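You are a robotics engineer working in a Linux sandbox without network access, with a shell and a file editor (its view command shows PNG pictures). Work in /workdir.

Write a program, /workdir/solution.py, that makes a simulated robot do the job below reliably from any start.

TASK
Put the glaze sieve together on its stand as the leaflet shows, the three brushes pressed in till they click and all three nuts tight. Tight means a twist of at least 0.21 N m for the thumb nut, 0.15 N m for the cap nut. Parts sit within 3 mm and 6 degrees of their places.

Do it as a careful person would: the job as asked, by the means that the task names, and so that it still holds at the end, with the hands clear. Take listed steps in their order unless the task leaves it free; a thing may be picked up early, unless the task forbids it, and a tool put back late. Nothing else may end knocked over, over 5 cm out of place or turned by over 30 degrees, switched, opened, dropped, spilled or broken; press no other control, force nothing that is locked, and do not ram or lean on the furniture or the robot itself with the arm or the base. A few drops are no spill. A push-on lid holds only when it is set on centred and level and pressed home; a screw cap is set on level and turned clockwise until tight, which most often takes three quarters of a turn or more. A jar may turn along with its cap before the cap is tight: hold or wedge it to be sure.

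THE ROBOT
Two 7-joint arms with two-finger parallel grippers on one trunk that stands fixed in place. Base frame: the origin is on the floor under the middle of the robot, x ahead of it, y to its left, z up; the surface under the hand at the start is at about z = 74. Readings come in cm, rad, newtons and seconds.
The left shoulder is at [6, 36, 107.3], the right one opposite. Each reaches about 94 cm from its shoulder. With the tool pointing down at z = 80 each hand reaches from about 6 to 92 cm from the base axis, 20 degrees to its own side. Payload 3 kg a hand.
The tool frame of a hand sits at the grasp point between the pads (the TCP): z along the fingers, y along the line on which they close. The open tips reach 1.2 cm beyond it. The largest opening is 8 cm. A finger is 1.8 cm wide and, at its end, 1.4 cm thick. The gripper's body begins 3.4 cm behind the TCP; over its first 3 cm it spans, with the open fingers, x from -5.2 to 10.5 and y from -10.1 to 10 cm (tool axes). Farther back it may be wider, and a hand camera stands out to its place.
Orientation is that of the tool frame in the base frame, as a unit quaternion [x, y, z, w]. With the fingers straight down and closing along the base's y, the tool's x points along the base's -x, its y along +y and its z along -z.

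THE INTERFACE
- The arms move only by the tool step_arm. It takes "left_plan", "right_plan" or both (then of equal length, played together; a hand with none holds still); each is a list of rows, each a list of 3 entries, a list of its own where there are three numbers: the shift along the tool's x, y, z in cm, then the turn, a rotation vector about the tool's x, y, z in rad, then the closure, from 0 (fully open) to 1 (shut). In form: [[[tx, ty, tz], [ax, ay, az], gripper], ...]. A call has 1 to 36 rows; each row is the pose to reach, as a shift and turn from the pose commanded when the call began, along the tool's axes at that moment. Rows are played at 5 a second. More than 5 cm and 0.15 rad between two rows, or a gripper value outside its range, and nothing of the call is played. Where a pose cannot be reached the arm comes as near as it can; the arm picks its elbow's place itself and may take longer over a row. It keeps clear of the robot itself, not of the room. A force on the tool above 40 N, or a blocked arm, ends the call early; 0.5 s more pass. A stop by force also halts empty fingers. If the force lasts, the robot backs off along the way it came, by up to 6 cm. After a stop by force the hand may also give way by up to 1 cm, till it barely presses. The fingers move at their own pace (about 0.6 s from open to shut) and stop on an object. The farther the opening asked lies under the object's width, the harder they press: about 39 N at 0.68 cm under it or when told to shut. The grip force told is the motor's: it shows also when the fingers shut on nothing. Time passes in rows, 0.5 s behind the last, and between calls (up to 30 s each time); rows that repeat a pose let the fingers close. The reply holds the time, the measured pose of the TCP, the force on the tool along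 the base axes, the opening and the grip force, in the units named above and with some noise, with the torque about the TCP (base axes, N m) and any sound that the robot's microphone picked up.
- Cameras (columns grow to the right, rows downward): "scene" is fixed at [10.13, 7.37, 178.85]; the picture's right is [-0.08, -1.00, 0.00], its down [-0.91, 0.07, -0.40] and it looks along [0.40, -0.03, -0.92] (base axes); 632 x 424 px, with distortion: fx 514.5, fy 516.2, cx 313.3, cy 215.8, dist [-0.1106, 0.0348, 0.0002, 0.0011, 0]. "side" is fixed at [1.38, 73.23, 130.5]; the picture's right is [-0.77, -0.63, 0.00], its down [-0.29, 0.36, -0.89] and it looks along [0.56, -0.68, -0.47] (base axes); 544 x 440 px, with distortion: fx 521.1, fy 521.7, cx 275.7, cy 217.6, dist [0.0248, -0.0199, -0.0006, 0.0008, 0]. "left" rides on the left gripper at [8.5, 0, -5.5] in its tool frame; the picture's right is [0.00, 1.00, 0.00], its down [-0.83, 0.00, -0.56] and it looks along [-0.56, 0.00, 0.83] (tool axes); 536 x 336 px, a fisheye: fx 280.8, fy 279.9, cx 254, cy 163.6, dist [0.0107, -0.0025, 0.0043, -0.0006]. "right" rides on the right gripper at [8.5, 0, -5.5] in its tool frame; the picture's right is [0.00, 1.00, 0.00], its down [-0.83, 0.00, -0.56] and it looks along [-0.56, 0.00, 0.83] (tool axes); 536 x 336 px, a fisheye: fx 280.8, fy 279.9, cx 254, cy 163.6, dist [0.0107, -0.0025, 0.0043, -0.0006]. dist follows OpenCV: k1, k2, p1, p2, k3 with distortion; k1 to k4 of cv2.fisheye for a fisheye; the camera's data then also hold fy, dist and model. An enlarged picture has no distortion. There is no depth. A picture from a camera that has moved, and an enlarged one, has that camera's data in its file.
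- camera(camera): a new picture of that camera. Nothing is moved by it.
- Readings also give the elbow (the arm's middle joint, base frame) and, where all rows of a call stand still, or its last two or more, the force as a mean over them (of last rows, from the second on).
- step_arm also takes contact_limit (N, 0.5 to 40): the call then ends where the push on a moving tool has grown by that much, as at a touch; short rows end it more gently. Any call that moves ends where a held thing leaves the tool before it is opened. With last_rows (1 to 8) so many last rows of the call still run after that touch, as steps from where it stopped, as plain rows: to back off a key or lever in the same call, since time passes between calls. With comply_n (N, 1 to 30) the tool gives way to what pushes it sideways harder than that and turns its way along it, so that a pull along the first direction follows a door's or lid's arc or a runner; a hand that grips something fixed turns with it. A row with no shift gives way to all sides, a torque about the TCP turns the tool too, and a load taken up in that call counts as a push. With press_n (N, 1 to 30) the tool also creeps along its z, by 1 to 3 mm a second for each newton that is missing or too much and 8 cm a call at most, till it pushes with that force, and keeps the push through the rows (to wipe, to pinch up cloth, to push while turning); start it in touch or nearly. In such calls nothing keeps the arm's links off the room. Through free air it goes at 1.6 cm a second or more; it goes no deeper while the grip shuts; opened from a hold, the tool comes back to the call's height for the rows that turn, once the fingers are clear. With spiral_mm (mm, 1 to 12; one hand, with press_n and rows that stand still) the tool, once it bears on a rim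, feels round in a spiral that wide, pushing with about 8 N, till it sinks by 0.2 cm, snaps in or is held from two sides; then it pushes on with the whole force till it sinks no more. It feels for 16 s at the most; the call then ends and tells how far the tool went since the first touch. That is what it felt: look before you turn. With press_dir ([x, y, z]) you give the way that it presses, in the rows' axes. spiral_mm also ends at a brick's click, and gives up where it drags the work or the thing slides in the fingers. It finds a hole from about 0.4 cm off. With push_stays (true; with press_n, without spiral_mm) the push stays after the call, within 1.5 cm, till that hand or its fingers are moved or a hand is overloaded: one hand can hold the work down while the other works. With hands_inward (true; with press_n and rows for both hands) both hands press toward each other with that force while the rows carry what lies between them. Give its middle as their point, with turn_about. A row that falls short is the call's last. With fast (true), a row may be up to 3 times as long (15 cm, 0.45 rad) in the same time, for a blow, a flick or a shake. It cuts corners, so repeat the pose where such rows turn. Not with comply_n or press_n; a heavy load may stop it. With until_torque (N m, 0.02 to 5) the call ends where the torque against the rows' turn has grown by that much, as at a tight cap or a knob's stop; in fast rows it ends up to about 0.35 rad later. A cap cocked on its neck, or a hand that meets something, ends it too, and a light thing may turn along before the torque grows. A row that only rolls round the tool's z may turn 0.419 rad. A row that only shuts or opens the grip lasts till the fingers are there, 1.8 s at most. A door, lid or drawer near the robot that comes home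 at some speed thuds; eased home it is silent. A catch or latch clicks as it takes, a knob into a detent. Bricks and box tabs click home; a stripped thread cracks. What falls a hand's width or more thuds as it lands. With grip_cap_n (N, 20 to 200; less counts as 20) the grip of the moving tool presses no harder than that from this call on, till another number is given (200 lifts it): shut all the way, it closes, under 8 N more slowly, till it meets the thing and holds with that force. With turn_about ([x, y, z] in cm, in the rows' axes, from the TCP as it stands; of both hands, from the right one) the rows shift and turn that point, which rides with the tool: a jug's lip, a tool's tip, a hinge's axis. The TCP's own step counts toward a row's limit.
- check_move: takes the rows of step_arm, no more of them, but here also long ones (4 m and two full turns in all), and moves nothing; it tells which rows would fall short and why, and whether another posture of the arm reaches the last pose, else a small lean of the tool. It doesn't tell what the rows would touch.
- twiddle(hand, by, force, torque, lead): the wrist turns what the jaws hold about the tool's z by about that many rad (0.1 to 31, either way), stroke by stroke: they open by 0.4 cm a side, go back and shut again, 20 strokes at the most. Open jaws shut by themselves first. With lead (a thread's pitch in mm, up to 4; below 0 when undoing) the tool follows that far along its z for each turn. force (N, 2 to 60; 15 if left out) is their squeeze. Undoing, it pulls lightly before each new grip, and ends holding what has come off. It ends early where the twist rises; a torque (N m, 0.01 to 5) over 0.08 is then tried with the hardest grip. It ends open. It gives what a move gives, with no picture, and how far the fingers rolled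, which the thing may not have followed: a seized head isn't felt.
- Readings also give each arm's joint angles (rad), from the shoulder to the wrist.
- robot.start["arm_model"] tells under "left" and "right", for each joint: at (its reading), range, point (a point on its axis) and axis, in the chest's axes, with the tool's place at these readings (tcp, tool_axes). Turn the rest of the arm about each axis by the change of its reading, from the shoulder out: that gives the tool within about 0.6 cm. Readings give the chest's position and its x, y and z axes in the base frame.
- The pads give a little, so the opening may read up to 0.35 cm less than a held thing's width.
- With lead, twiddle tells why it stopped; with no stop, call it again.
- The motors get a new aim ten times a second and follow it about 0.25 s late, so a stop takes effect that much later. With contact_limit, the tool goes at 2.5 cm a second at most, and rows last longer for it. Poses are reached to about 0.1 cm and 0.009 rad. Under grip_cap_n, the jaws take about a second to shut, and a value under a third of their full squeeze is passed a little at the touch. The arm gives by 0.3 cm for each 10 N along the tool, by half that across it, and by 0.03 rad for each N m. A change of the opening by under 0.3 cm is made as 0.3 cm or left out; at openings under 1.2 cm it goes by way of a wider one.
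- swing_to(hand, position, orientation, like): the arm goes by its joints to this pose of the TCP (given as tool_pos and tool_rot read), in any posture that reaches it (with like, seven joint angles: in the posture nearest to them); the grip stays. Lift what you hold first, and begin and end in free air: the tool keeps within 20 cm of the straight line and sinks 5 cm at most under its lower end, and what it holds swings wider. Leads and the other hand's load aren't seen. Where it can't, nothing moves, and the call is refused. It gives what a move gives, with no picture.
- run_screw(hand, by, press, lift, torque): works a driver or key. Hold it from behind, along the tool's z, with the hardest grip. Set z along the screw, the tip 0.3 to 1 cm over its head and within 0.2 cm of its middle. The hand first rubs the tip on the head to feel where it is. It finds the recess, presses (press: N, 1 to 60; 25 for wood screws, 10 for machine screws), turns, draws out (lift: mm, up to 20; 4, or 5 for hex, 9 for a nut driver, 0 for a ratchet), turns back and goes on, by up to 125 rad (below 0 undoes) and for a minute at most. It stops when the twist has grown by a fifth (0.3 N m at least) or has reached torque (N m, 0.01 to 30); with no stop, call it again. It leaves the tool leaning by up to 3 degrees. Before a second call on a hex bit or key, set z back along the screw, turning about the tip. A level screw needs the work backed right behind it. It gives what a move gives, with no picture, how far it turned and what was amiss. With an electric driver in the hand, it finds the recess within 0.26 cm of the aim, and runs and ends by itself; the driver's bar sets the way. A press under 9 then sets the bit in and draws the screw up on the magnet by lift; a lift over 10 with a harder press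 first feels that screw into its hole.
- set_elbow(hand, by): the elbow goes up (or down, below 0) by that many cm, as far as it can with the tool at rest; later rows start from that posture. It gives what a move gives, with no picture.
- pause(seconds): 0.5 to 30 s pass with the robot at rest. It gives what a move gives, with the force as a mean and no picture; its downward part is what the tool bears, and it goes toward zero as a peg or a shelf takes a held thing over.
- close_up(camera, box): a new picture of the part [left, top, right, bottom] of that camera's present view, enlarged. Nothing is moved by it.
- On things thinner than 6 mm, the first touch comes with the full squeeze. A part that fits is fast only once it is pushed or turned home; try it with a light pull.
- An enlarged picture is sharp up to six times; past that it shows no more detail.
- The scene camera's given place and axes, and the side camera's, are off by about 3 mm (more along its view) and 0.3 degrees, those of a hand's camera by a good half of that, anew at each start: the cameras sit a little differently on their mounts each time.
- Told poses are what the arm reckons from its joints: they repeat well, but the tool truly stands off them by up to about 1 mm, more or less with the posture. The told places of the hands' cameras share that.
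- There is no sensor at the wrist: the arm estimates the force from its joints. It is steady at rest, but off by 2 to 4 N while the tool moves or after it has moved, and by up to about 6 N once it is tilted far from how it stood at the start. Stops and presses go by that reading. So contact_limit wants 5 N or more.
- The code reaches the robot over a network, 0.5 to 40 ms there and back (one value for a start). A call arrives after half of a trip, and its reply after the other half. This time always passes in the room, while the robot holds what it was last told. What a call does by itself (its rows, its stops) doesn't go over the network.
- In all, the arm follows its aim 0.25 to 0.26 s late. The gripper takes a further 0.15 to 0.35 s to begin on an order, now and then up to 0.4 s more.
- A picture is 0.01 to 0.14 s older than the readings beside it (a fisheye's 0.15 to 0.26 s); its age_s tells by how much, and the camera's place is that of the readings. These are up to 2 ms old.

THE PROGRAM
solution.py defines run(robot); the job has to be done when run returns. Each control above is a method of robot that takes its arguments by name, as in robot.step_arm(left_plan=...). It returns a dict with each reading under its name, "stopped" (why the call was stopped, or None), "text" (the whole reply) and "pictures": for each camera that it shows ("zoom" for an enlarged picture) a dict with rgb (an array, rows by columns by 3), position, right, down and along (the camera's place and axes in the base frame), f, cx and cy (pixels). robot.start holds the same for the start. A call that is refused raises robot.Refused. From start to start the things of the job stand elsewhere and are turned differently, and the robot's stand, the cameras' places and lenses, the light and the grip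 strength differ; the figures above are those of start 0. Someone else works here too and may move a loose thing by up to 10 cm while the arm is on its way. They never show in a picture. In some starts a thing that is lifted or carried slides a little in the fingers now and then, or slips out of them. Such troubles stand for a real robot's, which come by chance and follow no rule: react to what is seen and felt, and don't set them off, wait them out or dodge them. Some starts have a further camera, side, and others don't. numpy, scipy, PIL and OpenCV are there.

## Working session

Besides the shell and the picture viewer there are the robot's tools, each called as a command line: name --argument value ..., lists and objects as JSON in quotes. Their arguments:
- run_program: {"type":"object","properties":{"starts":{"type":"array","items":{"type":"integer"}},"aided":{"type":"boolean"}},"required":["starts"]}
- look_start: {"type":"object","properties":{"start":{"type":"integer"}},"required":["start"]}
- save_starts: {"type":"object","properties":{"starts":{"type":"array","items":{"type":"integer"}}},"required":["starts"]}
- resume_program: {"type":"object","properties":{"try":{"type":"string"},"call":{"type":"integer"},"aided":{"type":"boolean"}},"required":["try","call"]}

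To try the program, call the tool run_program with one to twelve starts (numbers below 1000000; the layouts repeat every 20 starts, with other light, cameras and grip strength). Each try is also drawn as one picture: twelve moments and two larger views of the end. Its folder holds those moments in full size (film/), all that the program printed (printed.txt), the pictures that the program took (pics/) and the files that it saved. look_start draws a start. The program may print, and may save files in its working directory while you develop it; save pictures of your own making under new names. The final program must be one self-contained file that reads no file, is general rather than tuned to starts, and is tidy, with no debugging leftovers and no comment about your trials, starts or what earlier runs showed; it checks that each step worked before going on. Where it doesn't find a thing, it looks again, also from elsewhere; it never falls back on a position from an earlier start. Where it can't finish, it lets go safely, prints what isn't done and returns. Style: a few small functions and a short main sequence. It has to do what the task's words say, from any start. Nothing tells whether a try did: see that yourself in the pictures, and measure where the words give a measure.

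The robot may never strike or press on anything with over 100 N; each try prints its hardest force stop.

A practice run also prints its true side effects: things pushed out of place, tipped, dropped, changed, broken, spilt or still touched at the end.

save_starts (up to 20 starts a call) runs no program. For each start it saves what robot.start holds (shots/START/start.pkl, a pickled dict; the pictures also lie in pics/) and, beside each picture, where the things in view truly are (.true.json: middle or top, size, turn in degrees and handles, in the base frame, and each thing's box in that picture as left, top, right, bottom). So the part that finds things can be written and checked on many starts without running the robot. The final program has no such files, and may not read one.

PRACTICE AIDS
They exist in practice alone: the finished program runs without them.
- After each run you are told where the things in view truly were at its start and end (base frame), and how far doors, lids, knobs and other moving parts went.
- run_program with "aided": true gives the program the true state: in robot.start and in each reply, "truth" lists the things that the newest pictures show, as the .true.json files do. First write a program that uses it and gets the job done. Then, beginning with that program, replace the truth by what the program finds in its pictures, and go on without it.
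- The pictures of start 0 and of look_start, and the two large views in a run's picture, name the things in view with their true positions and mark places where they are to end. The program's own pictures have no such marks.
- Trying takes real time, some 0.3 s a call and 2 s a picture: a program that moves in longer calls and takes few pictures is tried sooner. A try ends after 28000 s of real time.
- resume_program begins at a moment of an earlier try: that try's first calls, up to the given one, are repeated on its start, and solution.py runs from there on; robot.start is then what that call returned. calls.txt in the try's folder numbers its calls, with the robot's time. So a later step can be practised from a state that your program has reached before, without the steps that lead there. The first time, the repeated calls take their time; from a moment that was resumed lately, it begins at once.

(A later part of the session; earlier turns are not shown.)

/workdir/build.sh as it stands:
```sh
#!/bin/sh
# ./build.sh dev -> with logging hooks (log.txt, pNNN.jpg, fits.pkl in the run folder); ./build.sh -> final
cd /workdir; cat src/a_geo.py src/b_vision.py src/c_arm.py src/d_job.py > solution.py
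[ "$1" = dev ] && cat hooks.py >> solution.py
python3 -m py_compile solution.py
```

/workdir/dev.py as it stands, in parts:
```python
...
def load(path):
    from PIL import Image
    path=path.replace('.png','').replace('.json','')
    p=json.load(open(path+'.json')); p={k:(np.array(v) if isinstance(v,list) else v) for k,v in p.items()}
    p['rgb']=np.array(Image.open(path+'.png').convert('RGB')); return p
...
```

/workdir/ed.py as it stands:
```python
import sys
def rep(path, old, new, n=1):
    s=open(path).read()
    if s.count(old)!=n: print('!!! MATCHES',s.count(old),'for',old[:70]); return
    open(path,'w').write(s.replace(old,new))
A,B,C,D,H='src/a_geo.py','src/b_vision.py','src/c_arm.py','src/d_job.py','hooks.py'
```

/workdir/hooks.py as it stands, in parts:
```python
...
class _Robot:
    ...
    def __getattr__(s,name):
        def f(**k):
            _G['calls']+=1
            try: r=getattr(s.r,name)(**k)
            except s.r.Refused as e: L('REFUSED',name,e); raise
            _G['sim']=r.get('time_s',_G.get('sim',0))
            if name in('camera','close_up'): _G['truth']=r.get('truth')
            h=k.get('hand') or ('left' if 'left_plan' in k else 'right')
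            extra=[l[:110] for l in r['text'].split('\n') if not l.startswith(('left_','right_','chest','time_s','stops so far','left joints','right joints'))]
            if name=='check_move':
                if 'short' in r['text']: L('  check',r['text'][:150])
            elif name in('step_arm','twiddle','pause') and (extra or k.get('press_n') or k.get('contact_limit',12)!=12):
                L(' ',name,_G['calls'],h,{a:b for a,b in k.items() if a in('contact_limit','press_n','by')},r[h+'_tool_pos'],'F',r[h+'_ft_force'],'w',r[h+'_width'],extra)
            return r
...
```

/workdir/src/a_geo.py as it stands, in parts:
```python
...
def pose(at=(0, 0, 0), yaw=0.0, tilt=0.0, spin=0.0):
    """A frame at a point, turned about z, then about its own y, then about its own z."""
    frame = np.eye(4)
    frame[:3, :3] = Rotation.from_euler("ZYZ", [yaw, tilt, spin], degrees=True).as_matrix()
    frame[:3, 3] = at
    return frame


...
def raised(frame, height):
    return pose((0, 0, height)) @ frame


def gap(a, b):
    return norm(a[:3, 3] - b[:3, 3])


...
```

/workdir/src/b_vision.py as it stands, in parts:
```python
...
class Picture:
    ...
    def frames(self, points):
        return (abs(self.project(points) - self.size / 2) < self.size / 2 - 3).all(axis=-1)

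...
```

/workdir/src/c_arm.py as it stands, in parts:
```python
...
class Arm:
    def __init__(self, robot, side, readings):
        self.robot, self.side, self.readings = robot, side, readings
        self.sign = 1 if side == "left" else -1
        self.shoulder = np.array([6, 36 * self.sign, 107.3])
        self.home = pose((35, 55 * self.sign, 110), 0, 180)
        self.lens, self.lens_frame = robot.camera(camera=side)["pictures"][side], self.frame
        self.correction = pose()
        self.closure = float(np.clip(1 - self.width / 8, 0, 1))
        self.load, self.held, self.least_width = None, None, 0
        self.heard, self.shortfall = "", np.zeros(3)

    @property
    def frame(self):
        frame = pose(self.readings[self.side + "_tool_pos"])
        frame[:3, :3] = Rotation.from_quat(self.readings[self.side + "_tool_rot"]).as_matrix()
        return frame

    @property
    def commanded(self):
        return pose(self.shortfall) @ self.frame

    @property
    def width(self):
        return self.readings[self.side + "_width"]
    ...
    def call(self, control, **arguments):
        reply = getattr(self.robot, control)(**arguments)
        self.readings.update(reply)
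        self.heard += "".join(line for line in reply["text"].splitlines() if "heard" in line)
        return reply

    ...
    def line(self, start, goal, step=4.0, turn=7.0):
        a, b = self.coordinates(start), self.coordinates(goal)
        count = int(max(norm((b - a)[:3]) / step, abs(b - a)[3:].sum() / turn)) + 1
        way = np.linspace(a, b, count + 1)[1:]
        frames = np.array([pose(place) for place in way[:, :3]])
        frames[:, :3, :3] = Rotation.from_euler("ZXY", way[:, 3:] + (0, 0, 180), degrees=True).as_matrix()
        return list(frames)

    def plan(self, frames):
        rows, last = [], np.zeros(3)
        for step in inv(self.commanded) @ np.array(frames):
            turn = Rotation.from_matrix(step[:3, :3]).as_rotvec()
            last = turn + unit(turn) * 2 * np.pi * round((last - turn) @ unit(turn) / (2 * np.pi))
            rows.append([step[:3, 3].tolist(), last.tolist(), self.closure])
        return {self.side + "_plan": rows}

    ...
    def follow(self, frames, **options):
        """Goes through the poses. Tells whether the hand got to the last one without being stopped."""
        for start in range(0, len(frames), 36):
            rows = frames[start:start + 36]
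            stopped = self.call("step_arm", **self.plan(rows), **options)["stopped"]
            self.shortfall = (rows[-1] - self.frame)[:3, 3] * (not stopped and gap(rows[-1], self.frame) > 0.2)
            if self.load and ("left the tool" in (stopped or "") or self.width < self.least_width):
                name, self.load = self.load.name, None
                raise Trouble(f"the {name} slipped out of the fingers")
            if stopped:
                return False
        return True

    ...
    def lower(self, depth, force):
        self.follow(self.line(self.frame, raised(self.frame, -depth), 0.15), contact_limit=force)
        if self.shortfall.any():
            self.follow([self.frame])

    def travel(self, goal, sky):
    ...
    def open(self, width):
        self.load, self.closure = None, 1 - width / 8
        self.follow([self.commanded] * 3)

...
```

```bash
cd /workdir && python3 - <<'EOF'
from ed import *
rep(C,'''        self.heard, self.shortfall = "", np.zeros(3)
''','''        self.heard = ""
''')
rep(C,'''    @property
    def commanded(self):
        return pose(self.shortfall) @ self.frame

''','')
rep(C,"for step in inv(self.commanded) @","for step in inv(self.frame) @")
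rep(C,'''            rows = frames[start:start + 36]
            stopped = self.call("step_arm", **self.plan(rows), **options)["stopped"]
            self.shortfall = (rows[-1] - self.frame)[:3, 3] * (not stopped and gap(rows[-1], self.frame) > 0.2)
''','''            stopped = self.call("step_arm", **self.plan(frames[start:start + 36]), **options)["stopped"]
''')
rep(C,"[self.commanded]","[self.frame]",2)
rep(C,'''        self.follow(self.line(self.frame, raised(self.frame, -depth), 0.15), contact_limit=force)
        if self.shortfall.any():
            self.follow([self.frame])
''','''        """Pushes down, with this force at the most, and lets the push off."""
        goal = raised(self.frame, -depth)
        if self.follow(self.line(self.frame, goal, 0.15), contact_limit=force):
            self.follow([raised(self.frame, self.frame[2, 3] - goal[2, 3])])
''')
EOF
./lg 022 7 'MOUNT brush' 200 | grep -v "look_at ok\|pick_up ok\|set_in ok\|check_seated ok\|aim goal" | W=150 cut -c1-150 | head -120
```

```text
 185 136 === MOUNT brush call 119
 190 143 make_plan brush True ('right', ([ 42.09, 2.08, 77.49, 220. , 0. , 10. ]), ([ 49.03, 15.25, 84.44, 118.95, 0. , 10. ]))
 201 159 recognise p046 brush r2 0.76 [42.24 2.27 74. ] y0.0 t0.0
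 215 175 fit aim p047 BRUSH 0.77 [48.99 15.21 84.5 ] y-101.0 t0.6 d [ 0.01 -0.01 0.01] ERR [ 0.1 -0.08 -0.02] y49 t0
 215 175 fit aim p047 ROTOR 0.64 [50.74 12.27 82.2 ] y119.2 t0.0 d [ 0.11 -0.09 0. ] ERR [-1.16 0.69 -0.05] y-91 t0
 218 177 fit aim p048 BRUSH 0.72 [49.13 14.97 83.9 ] y-101.1 t0.6 d [-0.02 -0.11 0.23] ERR [ 0.04 -0.23 0.28] y49 t0
 218 177 fit aim p048 ROTOR 0.65 [50.74 12.26 82.2 ] y119.1 t0.0 d [-0.01 -0.01 0. ] ERR [-1.17 0.69 -0.05] y-91 t0
 225 184 step_arm 146 right {'cl': 10} [49.16, 15.24, 84.49] F [-0.1, -1.2, 9.1] w 2.65 []
 244 192 step_arm 148 right {'press_n': 9} [49.25, 15.1, 84.51] F [1.2, 2.8, 0.3] w 2.64 ['the right tool went since the first touch: [0.1, -0.12, 0.0
 251 195 step_arm 149 right {'cl': 32} [49.26, 15.21, 84.32] F [0.8, 1.6, -0.2] w 2.64 ['heard: snap', 'row 13 (right hand): CONTACT
 251 195 press_till_click ok
 255 199 fit check_seated p049 BRUSH 0.82 [49.33 15.16 80.95] y-101.4 t0.6 d [0.2 0.02 0. ] ERR [ 0.03 -0.03 0.03] y48 t0
 255 199 === MOUNT brush call 153
 256 199 make_plan brush True ('right', ([ 69.04, -12.14, 77.49, 180. , 0. , 10. ]), ([ 49.04, 9.43, 84.44, 239.13, 0. , 10. ]))
 265 210 recognise p050 brush r2 0.75 [ 69.1 -11.95 74. ] y0.0 t0.0
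 281 227 fit aim p051 BRUSH 0.81 [49.09 9.44 84.49] y59.4 t1.0 d [ 0.01 0.06 -0. ] ERR [ 0.09 0.12 -0.04] y5 t0
 281 227 fit aim p051 ROTOR 0.63 [50.74 12.32 82.2 ] y114.8 t0.0 d [0. 0.07 0. ] ERR [-1.11 0.88 -0.05] y-95 t0
 284 229 fit aim p052 BRUSH 0.77 [48.92 9.55 83.56] y59.5 t1.1 d [ 0.04 -0.07 0.01] ERR [ 0.1 0.08 -0.06] y5 t1
 284 229 fit aim p052 ROTOR 0.61 [50.76 12.33 82.2 ] y114.8 t0.0 d [0.02 0. 0. ] ERR [-1.09 0.88 -0.05] y-95 t0
 291 235 step_arm 178 right {'cl': 10} [48.88, 9.7, 84.5] F [-0.8, -2.2, 5.7] w 2.65 []
 300 239 step_arm 180 right {'cl': 32} [48.86, 9.67, 84.18] F [1.0, 0.3, 1.4] w 2.65 ['heard: snap', 'row 14 (right hand): CONTACT
 300 239 press_till_click ok
 304 243 fit check_seated p053 BRUSH 0.92 [48.83 9.65 80.93] y59.5 t0.2 d [-0.02 0.02 -0.02] ERR [0.04 0.05 0.01] y4 t0
 304 243 === MOUNT brush call 184
 312 254 make_plan brush True ('left', ([ 30.47, -25.64, 77.49, -170. , 0. , 10. ]), ([54.05, 12.03, 84.44, -5.16, 0. , 10. ]))
 323 269 recognise p054 brush r2 0.75 [ 30.57 -25.37 74. ] y0.0 t0.0
 345 293 fit aim p055 BRUSH 0.85 [54.28 12. 84.25] y164.6 t0.3 d [-0.02 -0.08 -0.06] ERR [-0.12 0.01 -0.08] y-40 t0
 345 293 fit aim p055 ROTOR 0.67 [50.61 12.26 82.2 ] y114.6 t0.0 d [-0.15 -0.06 0. ] ERR [-1.23 0.82 -0.05] y-95 t0
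 348 296 fit aim p056 BRUSH 0.85 [54.26 11.96 83.43] y165.2 t0.9 d [ 0.02 -0.01 0. ] ERR [-0.08 -0.04 -0.09] y-40 t1
 348 296 fit aim p056 ROTOR 0.65 [50.62 12.26 82.2 ] y114.5 t0.0 d [ 0. -0. 0.] ERR [-1.23 0.82 -0.05] y-95 t0
 355 302 step_arm 223 left {'cl': 10} [54.84, 12.02, 86.21] F [-1.2, 0.4, 2.5] w 2.65 ['row 5 (left hand): CONTACT
 401 319 step_arm 224 left {'press_n': 9} [54.73, 11.71, 86.08] F [6.7, -1.6, 5.6] w 2.65 ['the left tool went since the first touch: [-0.12, -0.28, -
 406 321 fit aim p057 BRUSH 0.83 [53.48 11.62 84.05] y165.9 t1.8 d [-0.01 -0.02 0.04] ERR [ 0.03 -0.07 -0.07] y-38 t3
 406 321 fit aim p057 ROTOR 0.61 [50.45 12.26 82.2 ] y109.4 t0.0 d [-0.16 0. 0. ] ERR [-1.12 0.85 -0.05] y-101 t0
 410 323 fit aim p058 BRUSH 0.85 [53.25 11.4 83.19] y165.9 t0.7 d [0. 0.06 0.04] ERR [-0.04 -0.01 -0.13] y-38 t1
 410 323 fit aim p058 ROTOR 0.60 [50.45 12.27 82.2 ] y109.4 t0.0 d [-0. 0.01 0. ] ERR [-1.12 0.86 -0.05] y-101 t0
 422 329 step_arm 237 left {'cl': 10} [53.16, 11.14, 86.24] F [-0.5, -0.4, 2.1] w 2.65 ['row 2 (left hand): CONTACT
 468 346 step_arm 238 left {'press_n': 9} [53.36, 11.39, 86.15] F [-4.7, 1.6, 8.8] w 2.65 ['the left tool went since the first touch: [0.19, 0.25, -0.
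 472 348 fit aim p059 BRUSH 0.81 [53.8 11.89 84.19] y166.9 t3.2 d [-0.16 0.06 0.06] ERR [-0.01 -0.02 -0.04] y-37 t4
 472 348 fit aim p059 ROTOR 0.51 [50.64 12.32 82.2 ] y110.2 t0.0 d [0.19 0.05 0. ] ERR [-1.24 0.8 -0.05] y-91 t0
 475 351 fit aim p060 BRUSH 0.88 [54.12 11.93 83.19] y166.8 t0.7 d [-0.01 -0.06 -0.05] ERR [ 0.03 -0.06 -0.13] y-37 t1
 475 351 fit aim p060 ROTOR 0.63 [50.67 12.31 82.2 ] y118.5 t0.0 d [ 0.02 -0.01 0. ] ERR [-1.33 0.74 -0.05] y-91 t0
 484 356 step_arm 251 left {'cl': 10} [54.47, 12.6, 86.1] F [-1.8, -0.9, 1.5] w 2.65 ['row 2 (left hand): CONTACT
 509 367 step_arm 252 left {'press_n': 9} [54.11, 12.37, 84.29] F [-2.4, 0.9, 2.2] w 2.65 ['the left tool went since the first touch: [-0.36, -0.23, -
 514 369 step_arm 253 left {'cl': 32} [54.12, 12.32, 84.25] F [-1.0, 1.3, 2.5] w 2.65 ['row 10 (left hand): CONTACT
 519 372 step_arm 254 left {'cl': 32} [54.16, 12.3, 84.18] F [-3.2, -1.0, 5.6] w 2.65 ['row 10 (left hand): CONTACT
 525 374 step_arm 255 left {'cl': 32} [54.17, 12.35, 84.16] F [-2.4, 2.3, 7.4] w 2.65 ['row 10 (left hand): CONTACT
 525 374 press_till_click TROUBLE the brush does not click
 538 385 step_arm 259 left {'cl': 7} [36.1, -11.77, 77.38] F [-0.9, -0.1, 1.5] w 2.65 []
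 540 388 stand_down ok
 546 399 free_hands ok
 573 399 make_plan brush True ('left', ([ 35.76, -11.91, 77.49, -100. , 0. , 10. ]), ([54.05, 12.03, 84.44, -5.16, 0. , 10. ]))
 582 424 recognise p083 brush r2 0.75 [ 35.8 -11.65 74. ] y0.0 t0.0
 586 431 step_arm 303 left {'cl': 12} [36.75, -11.81, 78.69] F [1.1, -1.9, 0.4] w 3.79 ['row 6 (left hand): CONTACT
 586 431 pick_up TROUBLE the left hand was held up on its way
 591 440 free_hands ok
 617 440 make_plan brush True ('left', ([ 35.91, -11.93, 77.49, -100. , 0. , 10. ]), ([54.05, 12.03, 84.44, -5.16, 0. , 10. ]))
 625 466 recognise p104 brush r2 0.75 [ 35.97 -11.67 74. ] y0.0 t0.0
 644 487 fit aim p105 BRUSH 0.87 [53.95 12.21 84.36] y95.0 t0.2 d [-0. -0.06 -0.03] ERR [-0.05 -0.08 -0.06] y58 t0
 644 487 fit aim p105 ROTOR 0.64 [50.69 12.33 82.2 ] y120.3 t0.0 d [-0.07 0. 0. ] ERR [-1.33 0.65 -0.05] y-90 t0
 647 489 fit aim p106 BRUSH 0.87 [53.97 12.63 83.43] y95.0 t1.1 d [ 0.1 -0.01 -0.01] ERR [ 0.04 -0.06 -0.1 ] y58 t0
 647 489 fit aim p106 ROTOR 0.62 [50.68 12.34 82.2 ] y120.4 t0.0 d [-0. 0.01 0. ] ERR [-1.34 0.66 -0.05] y-90 t0
 654 495 step_arm 363 left {'cl': 10} [53.84, 12.93, 86.24] F [0.4, -1.6, 0.7] w 2.64 ['row 6 (left hand): CONTACT
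 702 512 step_arm 364 left {'press_n': 9} [53.94, 12.83, 85.99] F [1.4, -0.4, 9.1] w 2.65 ['the left tool went since the first touch: [0.16, -0.09, -0
 707 515 fit aim p107 BRUSH 0.73 [53.79 12.32 83.85] y93.8 t3.5 d [-0.16 0.08 -0.04] ERR [ 0.18 -0.01 -0.28] y53 t13
 707 515 fit aim p107 ROTOR 0.59 [50.5 12.25 82.2 ] y127.0 t0.0 d [-0.18 -0.09 0. ] ERR [-1.4 0.52 -0.05] y-83 t0
 711 517 fit aim p108 BRUSH 0.80 [53.36 12.56 83.2 ] y93.9 t7.5 d [-0.42 -0.01 0.17] ERR [-0.02 -0.04 -0.04] y53 t9
 711 517 fit aim p108 ROTOR 0.59 [50.49 12.27 82.2 ] y127.1 t0.0 d [-0. 0.01 0. ] ERR [-1.41 0.53 -0.05] y-83 t0
 722 525 step_arm 377 left {'cl': 10} [53.78, 12.49, 84.33] F [-0.3, -0.3, 0.8] w 2.65 ['row 10 (left hand): CONTACT
 727 527 step_arm 378 left {'cl': 32} [53.78, 12.43, 84.11] F [0.1, -0.3, 1.4] w 2.65 ['heard: snap', 'row 12 (left hand): CONTACT
 727 527 press_till_click ok
 732 531 fit check_seated p109 BRUSH 0.89 [53.8 12.41 80.96] y93.9 t0.4 d [ 0.03 -0.26 0.01] ERR [-0.1 -0.07 0.03] y52 t0
 732 531 === MOUNT hopper call 382
 732 531 make_plan hopper True ('left', ([53.07, 41.85, 79.9 , 30. , 0. , 55. ]), ([ 53.36, 19.35, 86.9 , -21.36, 0. , 55. ]))
 739 541 recognise p110 hopper r2 0.69 [56.76 35.28 74. ] y0.0 t0.0
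 757 559 fit aim p111 HOPPER 0.65 [50.31 12.4 83.21] y-53.1 t0.5 d [-0.32 0.01 -0.11] ERR [-0.08 -0.07 -0.09] y-149 t0
 757 559 fit aim p111 SCREEN 0.80 [50.49 12.3 80.4 ] y-21.4 t0.0 d [-0.14 -0.06 0. ] ERR [-0.11 0. 0. ] y8 t0
 761 561 fit aim p112 HOPPER 0.72 [50.5 12.32 82.45] y-53.4 t0.2 d [-0.04 0.01 0.01] ERR [-0.21 0.02 -0.15] y-148 t1
 761 561 fit aim p112 SCREEN 0.81 [50.47 12.31 80.4 ] y-21.4 t0.0 d [-0.02 0.01 0. ] ERR [-0.13 0.01 0. ] y8 t0
 766 565 step_arm 407 left {'cl': 10} [53.6, 19.21, 87.01] F [0.0, -0.6, 0.6] w 0.44 []
 770 569 fit check_seated p113 HOPPER 0.74 [50.53 12.22 80.96] y-53.4 t0.5 d [ 0.06 -0.09 -0.04] ERR [-0.16 -0.05 -0.05] y-148 t0
 770 569 === MOUNT bridge call 411
 770 569 make_plan bridge True ('left', ([ 53.79, -12.93, 75.62, -95.75, 0. , -24. ]), ([ 50.66, 13.84, 88.62, -91.05, 0. , -24. ]))
 779 581 recognise p114 bridge r2 0.81 [ 53.57 -14.33 74. ] y83.9 t0.0
 799 599 fit aim p115 BRIDGE 0.85 [50.68 12.28 91.16] y89.7 t0.5 d [-0.02 -0.1 -0.06] ERR [-0.01 -0.02 -0.04] y-90 t0
 799 599 fit aim p115 STAND 0.76 [50.61 12.25 74. ] y-1.0 t0.0 d [-0.03 0.01 0. ] 
 803 601 fit aim p116 BRIDGE 0.88 [50.56 12.27 90.28] y88.5 t0.2 d [-0. 0.01 -0.04] ERR [-0.04 -0.03 -0.12] y-91 t1
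 803 601 fit aim p116 STAND 0.76 [50.61 12.33 74. ] y-1.2 t0.0 d [0.01 0.08 0. ] 
 811 607 step_arm 435 left {'cl': 10} [50.66, 13.91, 88.68] F [-3.0, 0.0, 7.1] w 3.38 []
 815 611 fit check_seated p117 BRIDGE 0.93 [50.6 12.26 86.96] y88.9 t0.2 d [-0.02 -0.07 -0.04] ERR [-0. -0.04 -0.04] y-91 t0
 815 611 === MOUNT bush call 439
 819 618 make_plan bush True ('right', ([ 39.12, -26.13, 76.5 , 60. , 0. , 0. ]), ([50.61, 12.33, 89.5 , 88.83, 0. , 0. ]))
 826 629 recognise p118 bush r2 0.78 [ 39.16 -25.92 74. ] y0.0 t0.0
 841 643 fit aim p119 BUSH 0.78 [50.78 12.44 93.53] y29.0 t0.6 d [ 0.02 0.07 -0.04] ERR [-0.02 0.03 -0.07] y-129 t1
 841 643 fit aim p119 BRIDGE 0.87 [50.65 12.29 87. ] y88.9 t0.0 d [ 0.04 -0.05 0. ] ERR [ 0.05 -0.01 0. ] y-91 t0
 844 645 fit aim p120 BUSH 0.78 [50.66 12.29 92.65] y29.1 t0.9 d [-0.06 0.03 0. ] ERR [-0.03 -0.01 -0.05] y-129 t1
 844 645 fit aim p120 BRIDGE 0.87 [50.66 12.29 87. ] y88.9 t0.0 d [ 0. -0. 0.] ERR [ 0.06 -0.01 0. ] y-91 t0
 857 654 step_arm 463 right {'cl': 10} [50.73, 12.19, 89.57] F [-0.4, 1.5, 2.2] w 2.87 []
 858 655 step_arm 464 right {'cl': 10} [50.73, 12.19, 89.57] F [-2.1, -0.9, 9.2] w 2.87 []
 864 660 fit check_seated p121 BUSH 0.88 [50.7 12.33 86.98] y29.1 t0.3 d [ 0.04 0.04 -0.02] ERR [ 0.1 0.03 -0.02] y-129 t0
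 864 660 === MOUNT thumb nut call 469
 864 660 make_plan thumb nut True None
 870 668 make_plan thumb nut True ('left', ([ 61.54, -2.22, 75.59, -200. , 0. , 10. ]), ([ 50.81, 21.94, 90.59, -61.05, 0. , 10. ]))
 880 684 recognise p122 thumb nut r2 0.73 [61.61 -2.08 74. ] y0.0 t0.0
 881 687 step_arm 482 left {'cl': 12} [61.62, -2.1, 75.73] F [0.2, -0.6, 1.2] w 4.08 ['the left forearm leant on something, up to 11 N']
 882 688 step_arm 483 left {} [61.64, -2.13, 75.75] F [-0.1, -0.7, 1.5] w 4.08 ['the left forearm leant on something, up to 12 N']
 883 688 step_arm 484 left {} [61.66, -2.15, 75.77] F [0.9, -0.4, 1.3] w 4.08 ['the left forearm leant on something, up to 23 N']
 883 689 step_arm 485 left {} [61.65, -2.18, 75.76] F [0.2, 0.9, 0.6] w 4.08 ['the left forearm leant on something, up to 23 N']
 884 690 step_arm 486 left {} [61.64, -2.19, 75.75] F [-0.8, -0.8, 1.4] w 4.08 ['the left forearm leant on something, up to 31 N', 'hardest press of b
 884 691 step_arm 487 left {} [61.67, -2.22, 75.78] F [-1.2, 0.4, 1.8] w 4.08 ['the left forearm leant on something, up to 31 N', 'hardest press of ba
 886 693 step_arm 488 left {} [61.64, -2.18, 75.77] F [0.7, -0.6, 0.7] w 2.91 ['the left forearm leant on something, up to 31 N', 'hardest press of ba
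 888 694 step_arm 489 left {} [61.55, -1.91, 81.43] F [-0.2, -0.5, -0.1] w 2.91 ['the left forearm leant on something, up to 24 N', 'hardest press of 
 894 699 step_arm 490 left {} [50.72, 22.23, 92.27] F [0.2, -2.9, -1.1] w 2.91 ['hardest press of base, trunk or arm so far: 31 N']
 895 700 step_arm 491 left {} [50.69, 22.17, 91.66] F [0.7, -3.2, 1.3] w 2.89 ['hardest press of base, trunk or arm so far: 31 N']
 896 701 step_arm 492 left {'cl': 12} [50.71, 22.21, 92.18] F [1.2, -2.5, -1.0] w 2.89 ['hardest press of base, trunk or arm so far: 31 N']
 897 702 pause 493 right {} [35.18, -54.95, 110.42] F [0.0, 0.2, -1.2] w 4.17 ['hardest press of base, trunk or arm so far: 31 N']
 898 702 fit aim p123 NUT 0.75 [50.76 22.05 90.29] y138.9 t0.5 d [ 0.07 -0.04 -0.12] ERR [-0.04 -0.05 -0.16] y-178 t0
 898 702 fit aim p123 STAND 0.60 [50.59 12.41 74. ] y-0.8 t0.0 d [-0.05 0.17 0. ] 
 899 703 step_arm 495 left {'cl': 12} [50.49, 22.56, 91.6] F [-0.1, 0.2, 0.8] w 2.89 ['hardest press of base, trunk or arm so far: 31 N']
 900 704 pause 496 right {} [35.18, -54.95, 110.42] F [0.0, 0.3, -1.4] w 4.17 ['hardest press of base, trunk or arm so far: 31 N']
```

```bash
cd /workdir && python3 - <<'EOF'
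from ed import *
rep(H,"""            extra=[l[:110]""","""            if name=='step_arm':
                with open('joints.pkl','ab') as jf: _p.dump((h,r[h+'_tool_pos'],r[h+'_tool_rot'],r[h+'_joint angles'],r[h+'_elbow']),jf)
            extra=[l[:110]""")
rep(H,"'left joints','right joints'","'left joints','right joints','hardest press'")
EOF
./build.sh dev; python3 - <<'EOF'
import pickle,glob
d=pickle.load(open(sorted(glob.glob('/workdir/shots/*/start.pkl'))[0],'rb'))
print(d['arm_model']['left']); print(d['chest position'])
EOF
./lg 022 10 'MOUNT brush' 300 | grep -v "look_at ok\|pick_up ok\|set_in ok\|check_seated ok\|aim goal\|fit aim" | cut -c1-150 | head -30
```

```text
{'at': [-0.02112, -0.12252, 0.0644, 2.23315, 0.00908, 1.03114, 0.03822], 'range': [[-2.86234, 2.86234], [-1.72788, 1.72788], [-2.86234, 2.86234], [0.10472, 3.03687], [-2.86234, 2.86234], [-0.57596, 3.12414], [-3.64774, 2.07694]], 'point': [[6.0, 36.0, 0.0], [6.0, 36.0, 0.0], [2.14, 35.92, 31.36], [10.32, 35.56, 32.37], [47.47, 34.07, 19.7], [47.47, 34.07, 19.7], [56.25, 33.73, 8.99]], 'axis': [[0.0, 0.0, -1.0], [-0.0212, 0.9998, 0.0], [0.1221, 0.0026, -0.9925], [0.0428, 0.9991, 0.0079], [-0.857, 0.0327, 0.5143], [0.0381, 0.9993, 0.0001], [0.0006, -0.0001, 1.0]], 'slides': [False, False, False, False, False, False, False], 'tcp': [56.25, 33.74, -1.01], 'tool_axes': [[-1.0, 0.0, 0.0006], [0.0, 1.0, 0.0001], [-0.0006, 0.0001, -1.0]]}
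[-0.0, 0.0, 107.3]
 264 199 === MOUNT brush call 174
 265 199 make_plan brush True ('right', ([ 72.34, -1.79, 77.49, 170. , 0. , 10. ]), ([ 60.56, -3.06, 84.44, -10.69, 0. , 10. ]))
 272 210 recognise p078 brush r2 0.74 [72.48 -1.81 74. ] y0.0 t0.0
 276 215 step_arm 188 right {'cl': 12} [72.79, -1.5, 78.55] F [-0.7, -1.7, -1.6] w 3.92 ['the right forearm leant on something, up to 34 N', 'hardest 
 277 216 step_arm 189 right {} [72.81, -1.47, 78.47] F [0.3, -1.7, -0.8] w 3.92 ['the right forearm leant on something, up to 34 N', 'hardest press of
 278 217 step_arm 190 right {} [72.81, -1.46, 78.47] F [0.0, -1.7, -0.9] w 3.92 ['the right forearm leant on something, up to 19 N', 'hardest press of
 279 218 step_arm 191 right {} [72.81, -1.46, 78.47] F [0.0, -1.6, -0.8] w 3.92 ['the right forearm leant on something, up to 19 N', 'hardest press of
 280 218 step_arm 192 right {} [72.81, -1.46, 78.47] F [0.1, -1.6, -0.9] w 3.92 ['the right forearm leant on something, up to 19 N', 'hardest press of
 281 219 step_arm 193 right {} [72.81, -1.46, 78.47] F [0.2, -1.7, -0.7] w 3.92 ['the right forearm leant on something, up to 19 N', 'hardest press of
 283 221 step_arm 194 right {} [72.75, -1.48, 78.7] F [0.4, -3.2, 12.4] w 0.0 ['the right forearm leant on something, up to 20 N', 'hardest press of b
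 283 221 pick_up TROUBLE the fingers missed the brush
 285 223 step_arm 195 right {} [72.74, -1.49, 78.72] F [1.3, -2.0, 2.1] w 1.52 ['hardest press of base, trunk or arm so far: 34 N']
 286 224 step_arm 196 right {} [72.76, -1.48, 81.62] F [0.8, -1.8, -1.9] w 1.52 ['hardest press of base, trunk or arm so far: 34 N']
 290 232 step_arm 197 right {} [36.62, -52.83, 105.0] F [-0.5, -2.1, -1.8] w 1.52 ['hardest press of base, trunk or arm so far: 34 N']
 291 233 step_arm 198 right {} [35.16, -55.01, 110.26] F [0.0, -1.7, -0.2] w 1.52 ['hardest press of base, trunk or arm so far: 34 N']
 291 233 free_hands ok
 330 233 make_plan brush True ('right', ([ 72.83, -0.94, 77.49, 170. , 0. , 10. ]), ([ 60.56, -3.06, 84.44, -10.69, 0. , 10. ]))
 331 249 step_arm 230 right {} [35.15, -55.02, 110.25] F [-0.1, -1.8, -0.1] w 3.89 ['hardest press of base, trunk or arm so far: 34 N']
 332 250 step_arm 231 right {} [35.29, -55.01, 110.45] F [-0.8, -1.3, -1.6] w 3.89 ['hardest press of base, trunk or arm so far: 34 N']
 336 257 step_arm 232 right {} [71.81, -2.81, 82.05] F [-1.5, -4.6, -0.1] w 3.89 ['hardest press of base, trunk or arm so far: 34 N']
 336 258 step_arm 233 right {} [73.13, -0.97, 81.99] F [0.2, -3.7, -1.5] w 3.89 ['hardest press of base, trunk or arm so far: 34 N']
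 337 259 step_arm 234 right {} [73.13, -0.99, 82.38] F [-0.3, -3.1, -1.1] w 3.89 ['hardest press of base, trunk or arm so far: 34 N']
 338 260 step_arm 235 right {'cl': 12} [73.09, -0.88, 80.48] F [0.1, -2.7, -0.1] w 3.89 ['hardest press of base, trunk or arm so far: 34 N']
 339 261 pause 236 right {} [73.11, -0.9, 80.51] F [0.2, -2.9, -0.1] w 3.89 ['hardest press of base, trunk or arm so far: 34 N']
 340 261 recognise p105 brush r2 0.73 [73. -0.93 74. ] y0.0 t0.0
 340 262 step_arm 238 right {'cl': 12} [73.23, -0.9, 80.5] F [-0.3, -2.2, -2.1] w 3.89 ['hardest press of base, trunk or arm so far: 34 N']
 341 263 step_arm 239 right {} [73.37, -0.9, 80.63] F [-0.7, -1.4, -1.5] w 3.89 ['hardest press of base, trunk or arm so far: 34 N']
 341 264 step_arm 240 right {} [73.38, -0.9, 80.71] F [-0.5, -1.3, -0.9] w 3.89 ['hardest press of base, trunk or arm so far: 34 N']
 342 264 step_arm 241 right {} [73.38, -0.89, 80.7] F [-0.7, -1.4, -0.9] w 3.89 ['hardest press of base, trunk or arm so far: 34 N']
 342 265 step_arm 242 right {} [73.38, -0.89, 80.7] F [-0.5, -1.4, -1.0] w 3.89 ['hardest press of base, trunk or arm so far: 34 N']
```

run_program --starts '[2,10]' --aided true

```text
start 2: the program ran to its end; ended at 937 s after 572 calls; force stops 0; side effects: none; picture: runs/023_start2/film.png
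truly, at the start (base frame, cm): mesh screen middle [39.9, 26.7, 75.8], turned -170.0 degrees; brush rotor middle [43.0, -15.5, 78.9], turned -30.0 degrees; sieve hopper middle [60.2, 35.0, 77.0], turned -56.0 degrees; sieve bridge middle [70.0, -24.0, 74.6], turned -88.0 degrees; brass bush middle [58.6, -13.0, 75.1], turned -155.0 degrees; sieve crank middle [51.3, -35.2, 76.3], turned 98.0 degrees; sieve brush middle [81.4, -28.4, 75.7], turned -111.0 degrees; sieve brush middle [75.6, -15.1, 75.7], turned 36.0 degrees; sieve brush middle [79.8, -22.2, 75.7], turned -157.0 degrees; thumb nut middle [72.9, 1.0, 74.7], turned -166.0 degrees; thumb nut middle [62.9, -20.4, 74.7], turned -136.0 degrees; cap nut middle [45.3, 5.1, 74.9], turned 92.0 degrees; catch bowl middle [57.5, 2.6, 76.3], turned 2.0 degrees; leaflet middle [89.9, 4.3, 87.3], turned -86.0 degrees
truly, at the end (base frame, cm): mesh screen middle [57.5, 2.6, 82.2], turned -169.0 degrees; brush rotor middle [57.1, 3.3, 87.1], turned 30.0 degrees; sieve hopper middle [57.4, 2.6, 84.0], turned -121.0 degrees; sieve bridge middle [57.6, 2.5, 87.6], turned -88.0 degrees; brass bush middle [57.5, 2.5, 88.1], turned -142.0 degrees; sieve crank middle [51.3, -35.2, 76.3], turned 98.0 degrees; sieve brush middle [60.8, 2.6, 82.6], turned 149.0 degrees; sieve brush middle [55.8, 5.4, 82.6], turned 8.0 degrees; sieve brush middle [55.8, -0.3, 82.6], turned -135.0 degrees; thumb nut middle [57.2, 12.3, 89.0], turned -27.0 degrees; thumb nut middle [62.9, -20.4, 74.7], turned -136.0 degrees; cap nut middle [45.3, 5.1, 74.9], turned 92.0 degrees
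the brush does not click; looking again
no hand can get at the thumb nut; looking again
Stopped: the thumb nut is nowhere to be seen. Not done: right thumb nut, crank, cap nut.
real 741 s

start 10: the program ran to its end; ended at 398 s after 388 calls; force stops 0; side effects: none; picture: runs/023_start10/film.png
truly, at the start (base frame, cm): mesh screen middle [49.1, 31.5, 75.8], turned -13.0 degrees; brush rotor middle [39.4, -20.0, 78.9], turned 61.0 degrees; sieve hopper middle [67.1, 18.9, 77.0], turned -16.0 degrees; sieve bridge middle [61.4, -20.9, 74.6], turned -180.0 degrees; brass bush middle [47.3, -26.6, 75.1], turned 155.0 degrees; sieve crank middle [72.9, -38.3, 76.3], turned -152.0 degrees; sieve brush middle [48.7, -32.1, 75.7], turned -120.0 degrees; sieve brush middle [72.4, -1.8, 75.7], turned -143.0 degrees; sieve brush middle [62.9, -38.3, 75.7], turned 79.0 degrees; thumb nut middle [44.0, 8.4, 74.7], turned 161.0 degrees; thumb nut middle [43.2, 1.0, 74.7], turned 123.0 degrees; cap nut middle [68.8, 4.2, 74.9], turned -27.0 degrees; catch bowl middle [57.4, -2.3, 76.3], turned -11.0 degrees
truly, at the end (base frame, cm): mesh screen middle [57.3, -2.4, 82.2], turned -34.0 degrees; brush rotor middle [57.0, -1.6, 87.1], turned 24.0 degrees; sieve hopper middle [67.1, 18.9, 77.0], turned -16.0 degrees; sieve bridge middle [61.4, -20.9, 74.6], turned -180.0 degrees; brass bush middle [47.3, -26.6, 75.1], turned 155.0 degrees; sieve crank middle [72.9, -38.3, 76.3], turned -152.0 degrees; sieve brush middle [48.7, -32.1, 75.7], turned -120.0 degrees; sieve brush middle [72.4, -1.8, 75.7], turned -143.0 degrees; sieve brush middle [62.9, -38.3, 75.7], turned 79.0 degrees; thumb nut middle [44.0, 8.4, 74.7], turned 161.0 degrees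; thumb nut middle [43.2, 1.0, 74.7], turned 123.0 degrees; cap nut middle [68.8, 4.2, 74.9], turned -27.0 degrees
the right hand was held up on its way; looking again
the right hand was held up on its way; looking again
the fingers missed the brush; looking again
the fingers missed the brush; looking again
the fingers missed the brush; looking again
Stopped: the fingers missed the brush. Not done: brush 1, brush 2, brush 3, hopper, bridge, bush, left thumb nut, right thumb nut, crank, cap nut.
real 386 s
```

```bash
cd /workdir && ./lg 023 10 'MOUNT brush' 8; echo; ./lg 023 2 'MOUNT screen' 400 | grep -v "look_at ok\|pick_up ok\|set_in ok\|check_seated ok\|aim goal\|fit aim.*\(STAND\|ROTOR\|SCREEN\)\|make_plan.*True (\|recognise.* 0.[78]" | cut -c1-150 | head -90
```

```text
 145 151 === MOUNT brush call 125
 146 151 make_plan brush True ('right', ([ 72.35, -1.79, 77.49, 170. , 0. , 10. ]), ([ 60.58, -2.96, 84.44, -10.6 , 0. , 10. ]))
 151 161 recognise p047 brush r2 0.74 [72.49 -1.79 74. ] y0.0 t0.0
 151 161 look_at ok 0.14
 152 165 step_arm 136 right {'cl': 12} [72.52, -1.75, 78.38] F [1.3, -3.0, 0.0] w 3.89 ['the right forearm leant on something, up to 12 N', 'row 6 (right hand): the arm w
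 152 165 pick_up TROUBLE the right hand was held up on its way
 156 175 free_hands ok
 186 175 make_plan brush True ('right', ([ 72.35, -1.79, 77.49, 170. , 0. , 10. ]), ([ 60.58, -2.96, 84.44, -10.6 , 0. , 10. ]))

 77 39 === MOUNT screen call 56
 108 95 step_arm 82 left {'cl': 10} [57.44, 2.63, 83.64] F [0.7, 0.2, 4.3] w 1.12 []
 111 99 fit check_seated p040 SCREEN 0.83 [57.45 2.59 80.41] y2.5 t0.3 d [-0.04 0.01 0.01] ERR [-0.04 -0.01 0.01] y-168 t0
 111 99 === MOUNT rotor call 87
 118 107 recognise p041 rotor r2 0.68 [ 42.6 -16.18 74. ] y59.7 t0.0
 135 131 step_arm 109 left {'cl': 10} [57.4, 2.57, 88.99] F [-0.9, 0.8, 2.2] w 1.4 []
 139 137 fit check_seated p044 ROTOR 0.77 [57.39 2.6 82.11] y122.5 t0.4 d [-0.01 0. -0.09] ERR [-0.05 0.04 -0.15] y33 t0
 139 137 === MOUNT brush call 114
 158 174 fit aim p046 BRUSH 0.77 [55.72 5.32 84.51] y-27.6 t1.5 d [ 0.05 -0.09 -0.05] ERR [ 0.01 -0.04 -0.01] y9 t0
 160 177 fit aim p047 BRUSH 0.66 [55.73 5.4 83.61] y-27.8 t0.9 d [ 0.07 -0.04 -0.04] ERR [ 0.02 -0.08 -0.02] y9 t2
 167 185 step_arm 144 right {'cl': 10} [55.76, 5.39, 84.49] F [0.6, -1.5, 6.2] w 2.67 []
 174 190 step_arm 146 right {'cl': 32} [55.81, 5.45, 84.31] F [1.3, -0.2, 1.0] w 2.66 ['heard: snap', 'row 14 (right hand): CONTACT
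 174 190 press_till_click ok
 176 193 fit check_seated p048 BRUSH 0.86 [55.81 5.41 80.9 ] y-27.8 t0.0 d [ 0.13 0.01 -0.05] ERR [ 0.02 0. -0.02] y8 t0
 176 193 === MOUNT brush call 150
 177 193 make_plan brush True None
 177 193 make_plan brush True None
 179 193 make_plan brush False ('right', ([ 79.64, -22.45, 77.49, 50. , -0. , -10. ]), ([ 42.65, 15.9 , 77.49, 100. , 0. , -10. ]))
 199 226 step_arm 169 right {'cl': 7} [42.63, 15.87, 77.43] F [0.1, -1.0, 1.1] w 2.65 []
 201 230 stand_down ok
 225 273 fit aim p052 BRUSH 0.83 [55.93 -0.45 84.48] y22.7 t1.0 d [-0.06 -0.09 -0.07] ERR [ 0.03 -0.01 -0.15] y-134 t1
 228 276 fit aim p053 BRUSH 0.81 [55.79 -0.39 83.5 ] y22.6 t0.2 d [ 0.03 -0.04 -0.04] ERR [-0. -0.09 -0.12] y-134 t1
 232 281 step_arm 206 left {'cl': 10} [55.84, -0.23, 84.47] F [-0.7, -0.8, 3.7] w 2.66 []
 238 285 step_arm 208 left {'cl': 32} [55.94, -0.32, 84.16] F [0.1, -1.3, 0.1] w 2.66 ['heard: snap', 'row 14 (left hand): CONTACT
 238 285 press_till_click ok
 241 289 fit check_seated p054 BRUSH 0.90 [55.93 -0.24 80.9 ] y22.4 t0.7 d [ 0.1 0.05 -0.05] ERR [ 0.05 0.05 -0.02] y-133 t0
 241 289 === MOUNT brush call 212
 268 340 fit aim p057 BRUSH 0.82 [60.74 2.53 84.48] y-159.7 t0.4 d [ 0.04 -0.06 -0.03] ERR [-0.08 0.03 -0.04] y86 t0
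 270 342 fit aim p058 BRUSH 0.83 [60.67 2.7 83.62] y-159.6 t1.1 d [-0.06 -0.03 0.01] ERR [-0.11 0.02 -0.01] y86 t1
 274 347 step_arm 253 right {'cl': 10} [60.78, 2.85, 84.61] F [-1.7, -0.9, 5.2] w 2.66 []
 279 351 step_arm 255 right {'cl': 32} [60.88, 2.85, 84.45] F [0.2, -1.2, 1.6] w 2.65 ['row 14 (right hand): CONTACT
 284 354 step_arm 256 right {'cl': 32} [60.82, 2.79, 84.33] F [1.0, -1.3, 2.4] w 2.66 ['row 13 (right hand): CONTACT
 289 358 step_arm 257 right {'cl': 32} [61.0, 2.84, 84.28] F [-0.2, -1.7, 4.4] w 2.67 ['row 14 (right hand): CONTACT
 289 358 press_till_click TROUBLE the brush does not click
 297 367 step_arm 261 right {'cl': 7} [42.64, 15.87, 77.62] F [-1.2, -2.2, 3.6] w 2.65 []
 299 371 stand_down ok
 303 381 free_hands ok
 346 422 fit aim p083 BRUSH 0.71 [60.83 2.62 84.42] y70.7 t1.2 d [ 0.1 -0.01 -0.05] ERR [-0. 0.04 -0.11] y150 t0
 348 425 fit aim p084 BRUSH 0.80 [60.58 2.78 83.76] y70.8 t1.2 d [-0.08 0.04 0.13] ERR [-0.14 -0.04 0.13] y150 t1
 352 430 step_arm 319 left {'cl': 10} [60.86, 2.67, 84.46] F [-3.1, 1.2, 4.2] w 2.66 []
 358 434 step_arm 321 left {'cl': 32} [60.85, 2.67, 84.27] F [-0.3, 0.3, -0.4] w 2.66 ['heard: snap', 'row 13 (left hand): CONTACT
 358 434 press_till_click ok
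 361 438 fit check_seated p085 BRUSH 0.91 [60.67 2.62 80.97] y70.6 t0.6 d [ 0.01 -0.12 0.02] ERR [-0.14 -0.06 0.04] y149 t0
 361 438 === MOUNT hopper call 325
 367 448 recognise p086 hopper r2 0.67 [60.18 35. 74. ] y0.0 t0.0
 380 465 fit aim p087 HOPPER 0.71 [57.6 2.95 83.07] y-65.8 t0.7 d [ 0.22 0.28 -0.12] ERR [ 0.09 0.11 -0.13] y-122 t1
 382 467 fit aim p088 HOPPER 0.76 [57.59 2.73 82.44] y-65.5 t0.1 d [ 0.07 0.04 -0.04] ERR [ 0.09 0.12 -0.16] y-122 t1
 386 471 step_arm 348 left {'cl': 10} [50.67, 5.94, 87.0] F [-3.4, 0.0, 0.1] w 0.41 []
 390 475 fit check_seated p089 HOPPER 0.80 [57.49 2.67 80.94] y-65.4 t0.6 d [-0. -0.05 -0.06] ERR [ 0.1 0.1 -0.06] y-121 t0
 390 475 === MOUNT bridge call 353
 419 523 fit aim p092 BRIDGE 0.70 [57.37 2.61 91.17] y92.6 t2.1 d [ 0. -0.02 -0.06] ERR [-0.03 0.13 0.57] y-88 t5
 422 525 fit aim p093 BRIDGE 0.79 [57.53 2.61 89.94] y92.4 t2.0 d [-0.01 -0.02 -0.34] ERR [-0.07 0.13 0.13] y-88 t3
 427 532 step_arm 395 right {'cl': 10} [57.65, 0.93, 89.09] F [0.1, -1.5, -0.2] w 3.37 ['row 22 (right hand): CONTACT
 429 535 fit check_seated p094 BRIDGE 0.89 [57.59 2.69 86.96] y91.8 t0.2 d [ 0.09 0.04 -0.04] ERR [-0.01 0.09 -0.04] y-88 t0
 429 535 === MOUNT bush call 399
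 448 564 fit aim p096 BUSH 0.84 [57.56 2.84 93.49] y12.2 t0.2 d [ 0.07 0.16 -0.05] ERR [-0.04 0.14 -0.11] y-142 t0
 448 564 fit aim p096 BRIDGE 0.76 [57.54 2.6 87. ] y91.7 t0.0 d [ 0.03 -0.05 0. ] ERR [-0.06 0. 0. ] y-88 t0
 450 566 fit aim p097 BUSH 0.81 [57.59 2.67 92.6 ] y12.2 t0.2 d [0.01 0.06 0.02] ERR [-0.02 0.17 -0.1 ] y-142 t0
 450 566 fit aim p097 BRIDGE 0.76 [57.55 2.6 87. ] y91.6 t0.0 d [0.01 0. 0. ] ERR [-0.05 0. 0. ] y-88 t0
 461 575 step_arm 425 right {'cl': 10} [57.49, 2.4, 89.77] F [-0.4, 0.3, 0.9] w 2.84 []
 462 576 step_arm 426 right {'cl': 10} [57.48, 2.4, 89.77] F [-1.0, 1.6, 5.0] w 2.84 []
 466 580 fit check_seated p098 BUSH 0.91 [57.48 2.62 87. ] y12.2 t0.4 d [-0.07 0.02 -0. ] ERR [-0.02 0.13 -0. ] y-142 t0
 466 580 === MOUNT thumb nut call 431
 490 620 fit aim p100 NUT 0.80 [57.21 12.1 91.14] y152.4 t1.3 d [ 0.1 -0.07 -0.07] ERR [ 0.02 -0.01 -0.11] y-14 t0
 492 622 fit aim p101 NUT 0.80 [57.12 12.26 90.27] y152.4 t0.2 d [ 0.01 0.01 -0.05] ERR [ 0.01 -0.04 -0.08] y-14 t1
 496 627 step_arm 461 left {'cl': 10} [57.01, 12.43, 90.56] F [1.2, -0.8, -0.3] w 2.88 ['row 9 (left hand): CONTACT
 499 631 fit check_seated p102 NUT 0.78 [57.14 12.25 88.87] y152.4 t1.2 d [ 0.06 -0.08 -0.13] ERR [-0.05 -0.06 -0.08] y-12 t0
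 503 638 fit find_nut p103 NUT 0.77 [57.19 12.22 88.86] y152.4 t0.0 d [ 0.12 -0.11 -0.14] ERR [-0.01 -0.08 -0.09] y-12 t0
 539 698 twiddle 478 left {'by': 15} [57.16, 12.27, 90.11] F [1.2, -0.4, -0.9] w 4.55 ['fingers rolled: 14.992', 'strokes: 6']
 541 699 fit find_nut p104 NUT 0.69 [57.08 12.29 88.55] y152.4 t0.0 d [-0.11 0.08 -0.3 ] ERR [-0.12 -0.01 -0.1 ] y-152 t0
 585 759 twiddle 482 left {'by': 15} [57.13, 12.29, 89.86] F [-1.5, 0.1, 0.8] w 4.56 ['fingers rolled: 14.992', 'strokes: 6']
 587 760 fit find_nut p105 NUT 0.65 [57.04 12.32 88.21] y152.4 t0.0 d [-0.04 0.02 -0.34] ERR [-0.16 0.02 -0.24] y74 t0
 671 838 twiddle 487 left {'by': 15} [57.18, 12.29, 89.54] F [-0.1, -0.8, 1.5] w 4.51 ['fingers rolled: 10.524', 'strokes: 9', 'stopped: the twist at 
 673 839 fit find_nut p106 NUT 0.76 [57.15 12.31 88.12] y152.4 t0.0 d [ 0.11 -0. -0.1 ] ERR [-0.05 0.01 -0.13] y-27 t0
 673 839 tighten ok
 673 839 === MOUNT thumb nut call 489
 674 839 make_plan thumb nut False None
 674 839 pick_up TROUBLE no hand can get at the thumb nut
 678 847 free_hands ok
 741 937 free_hands ok
```

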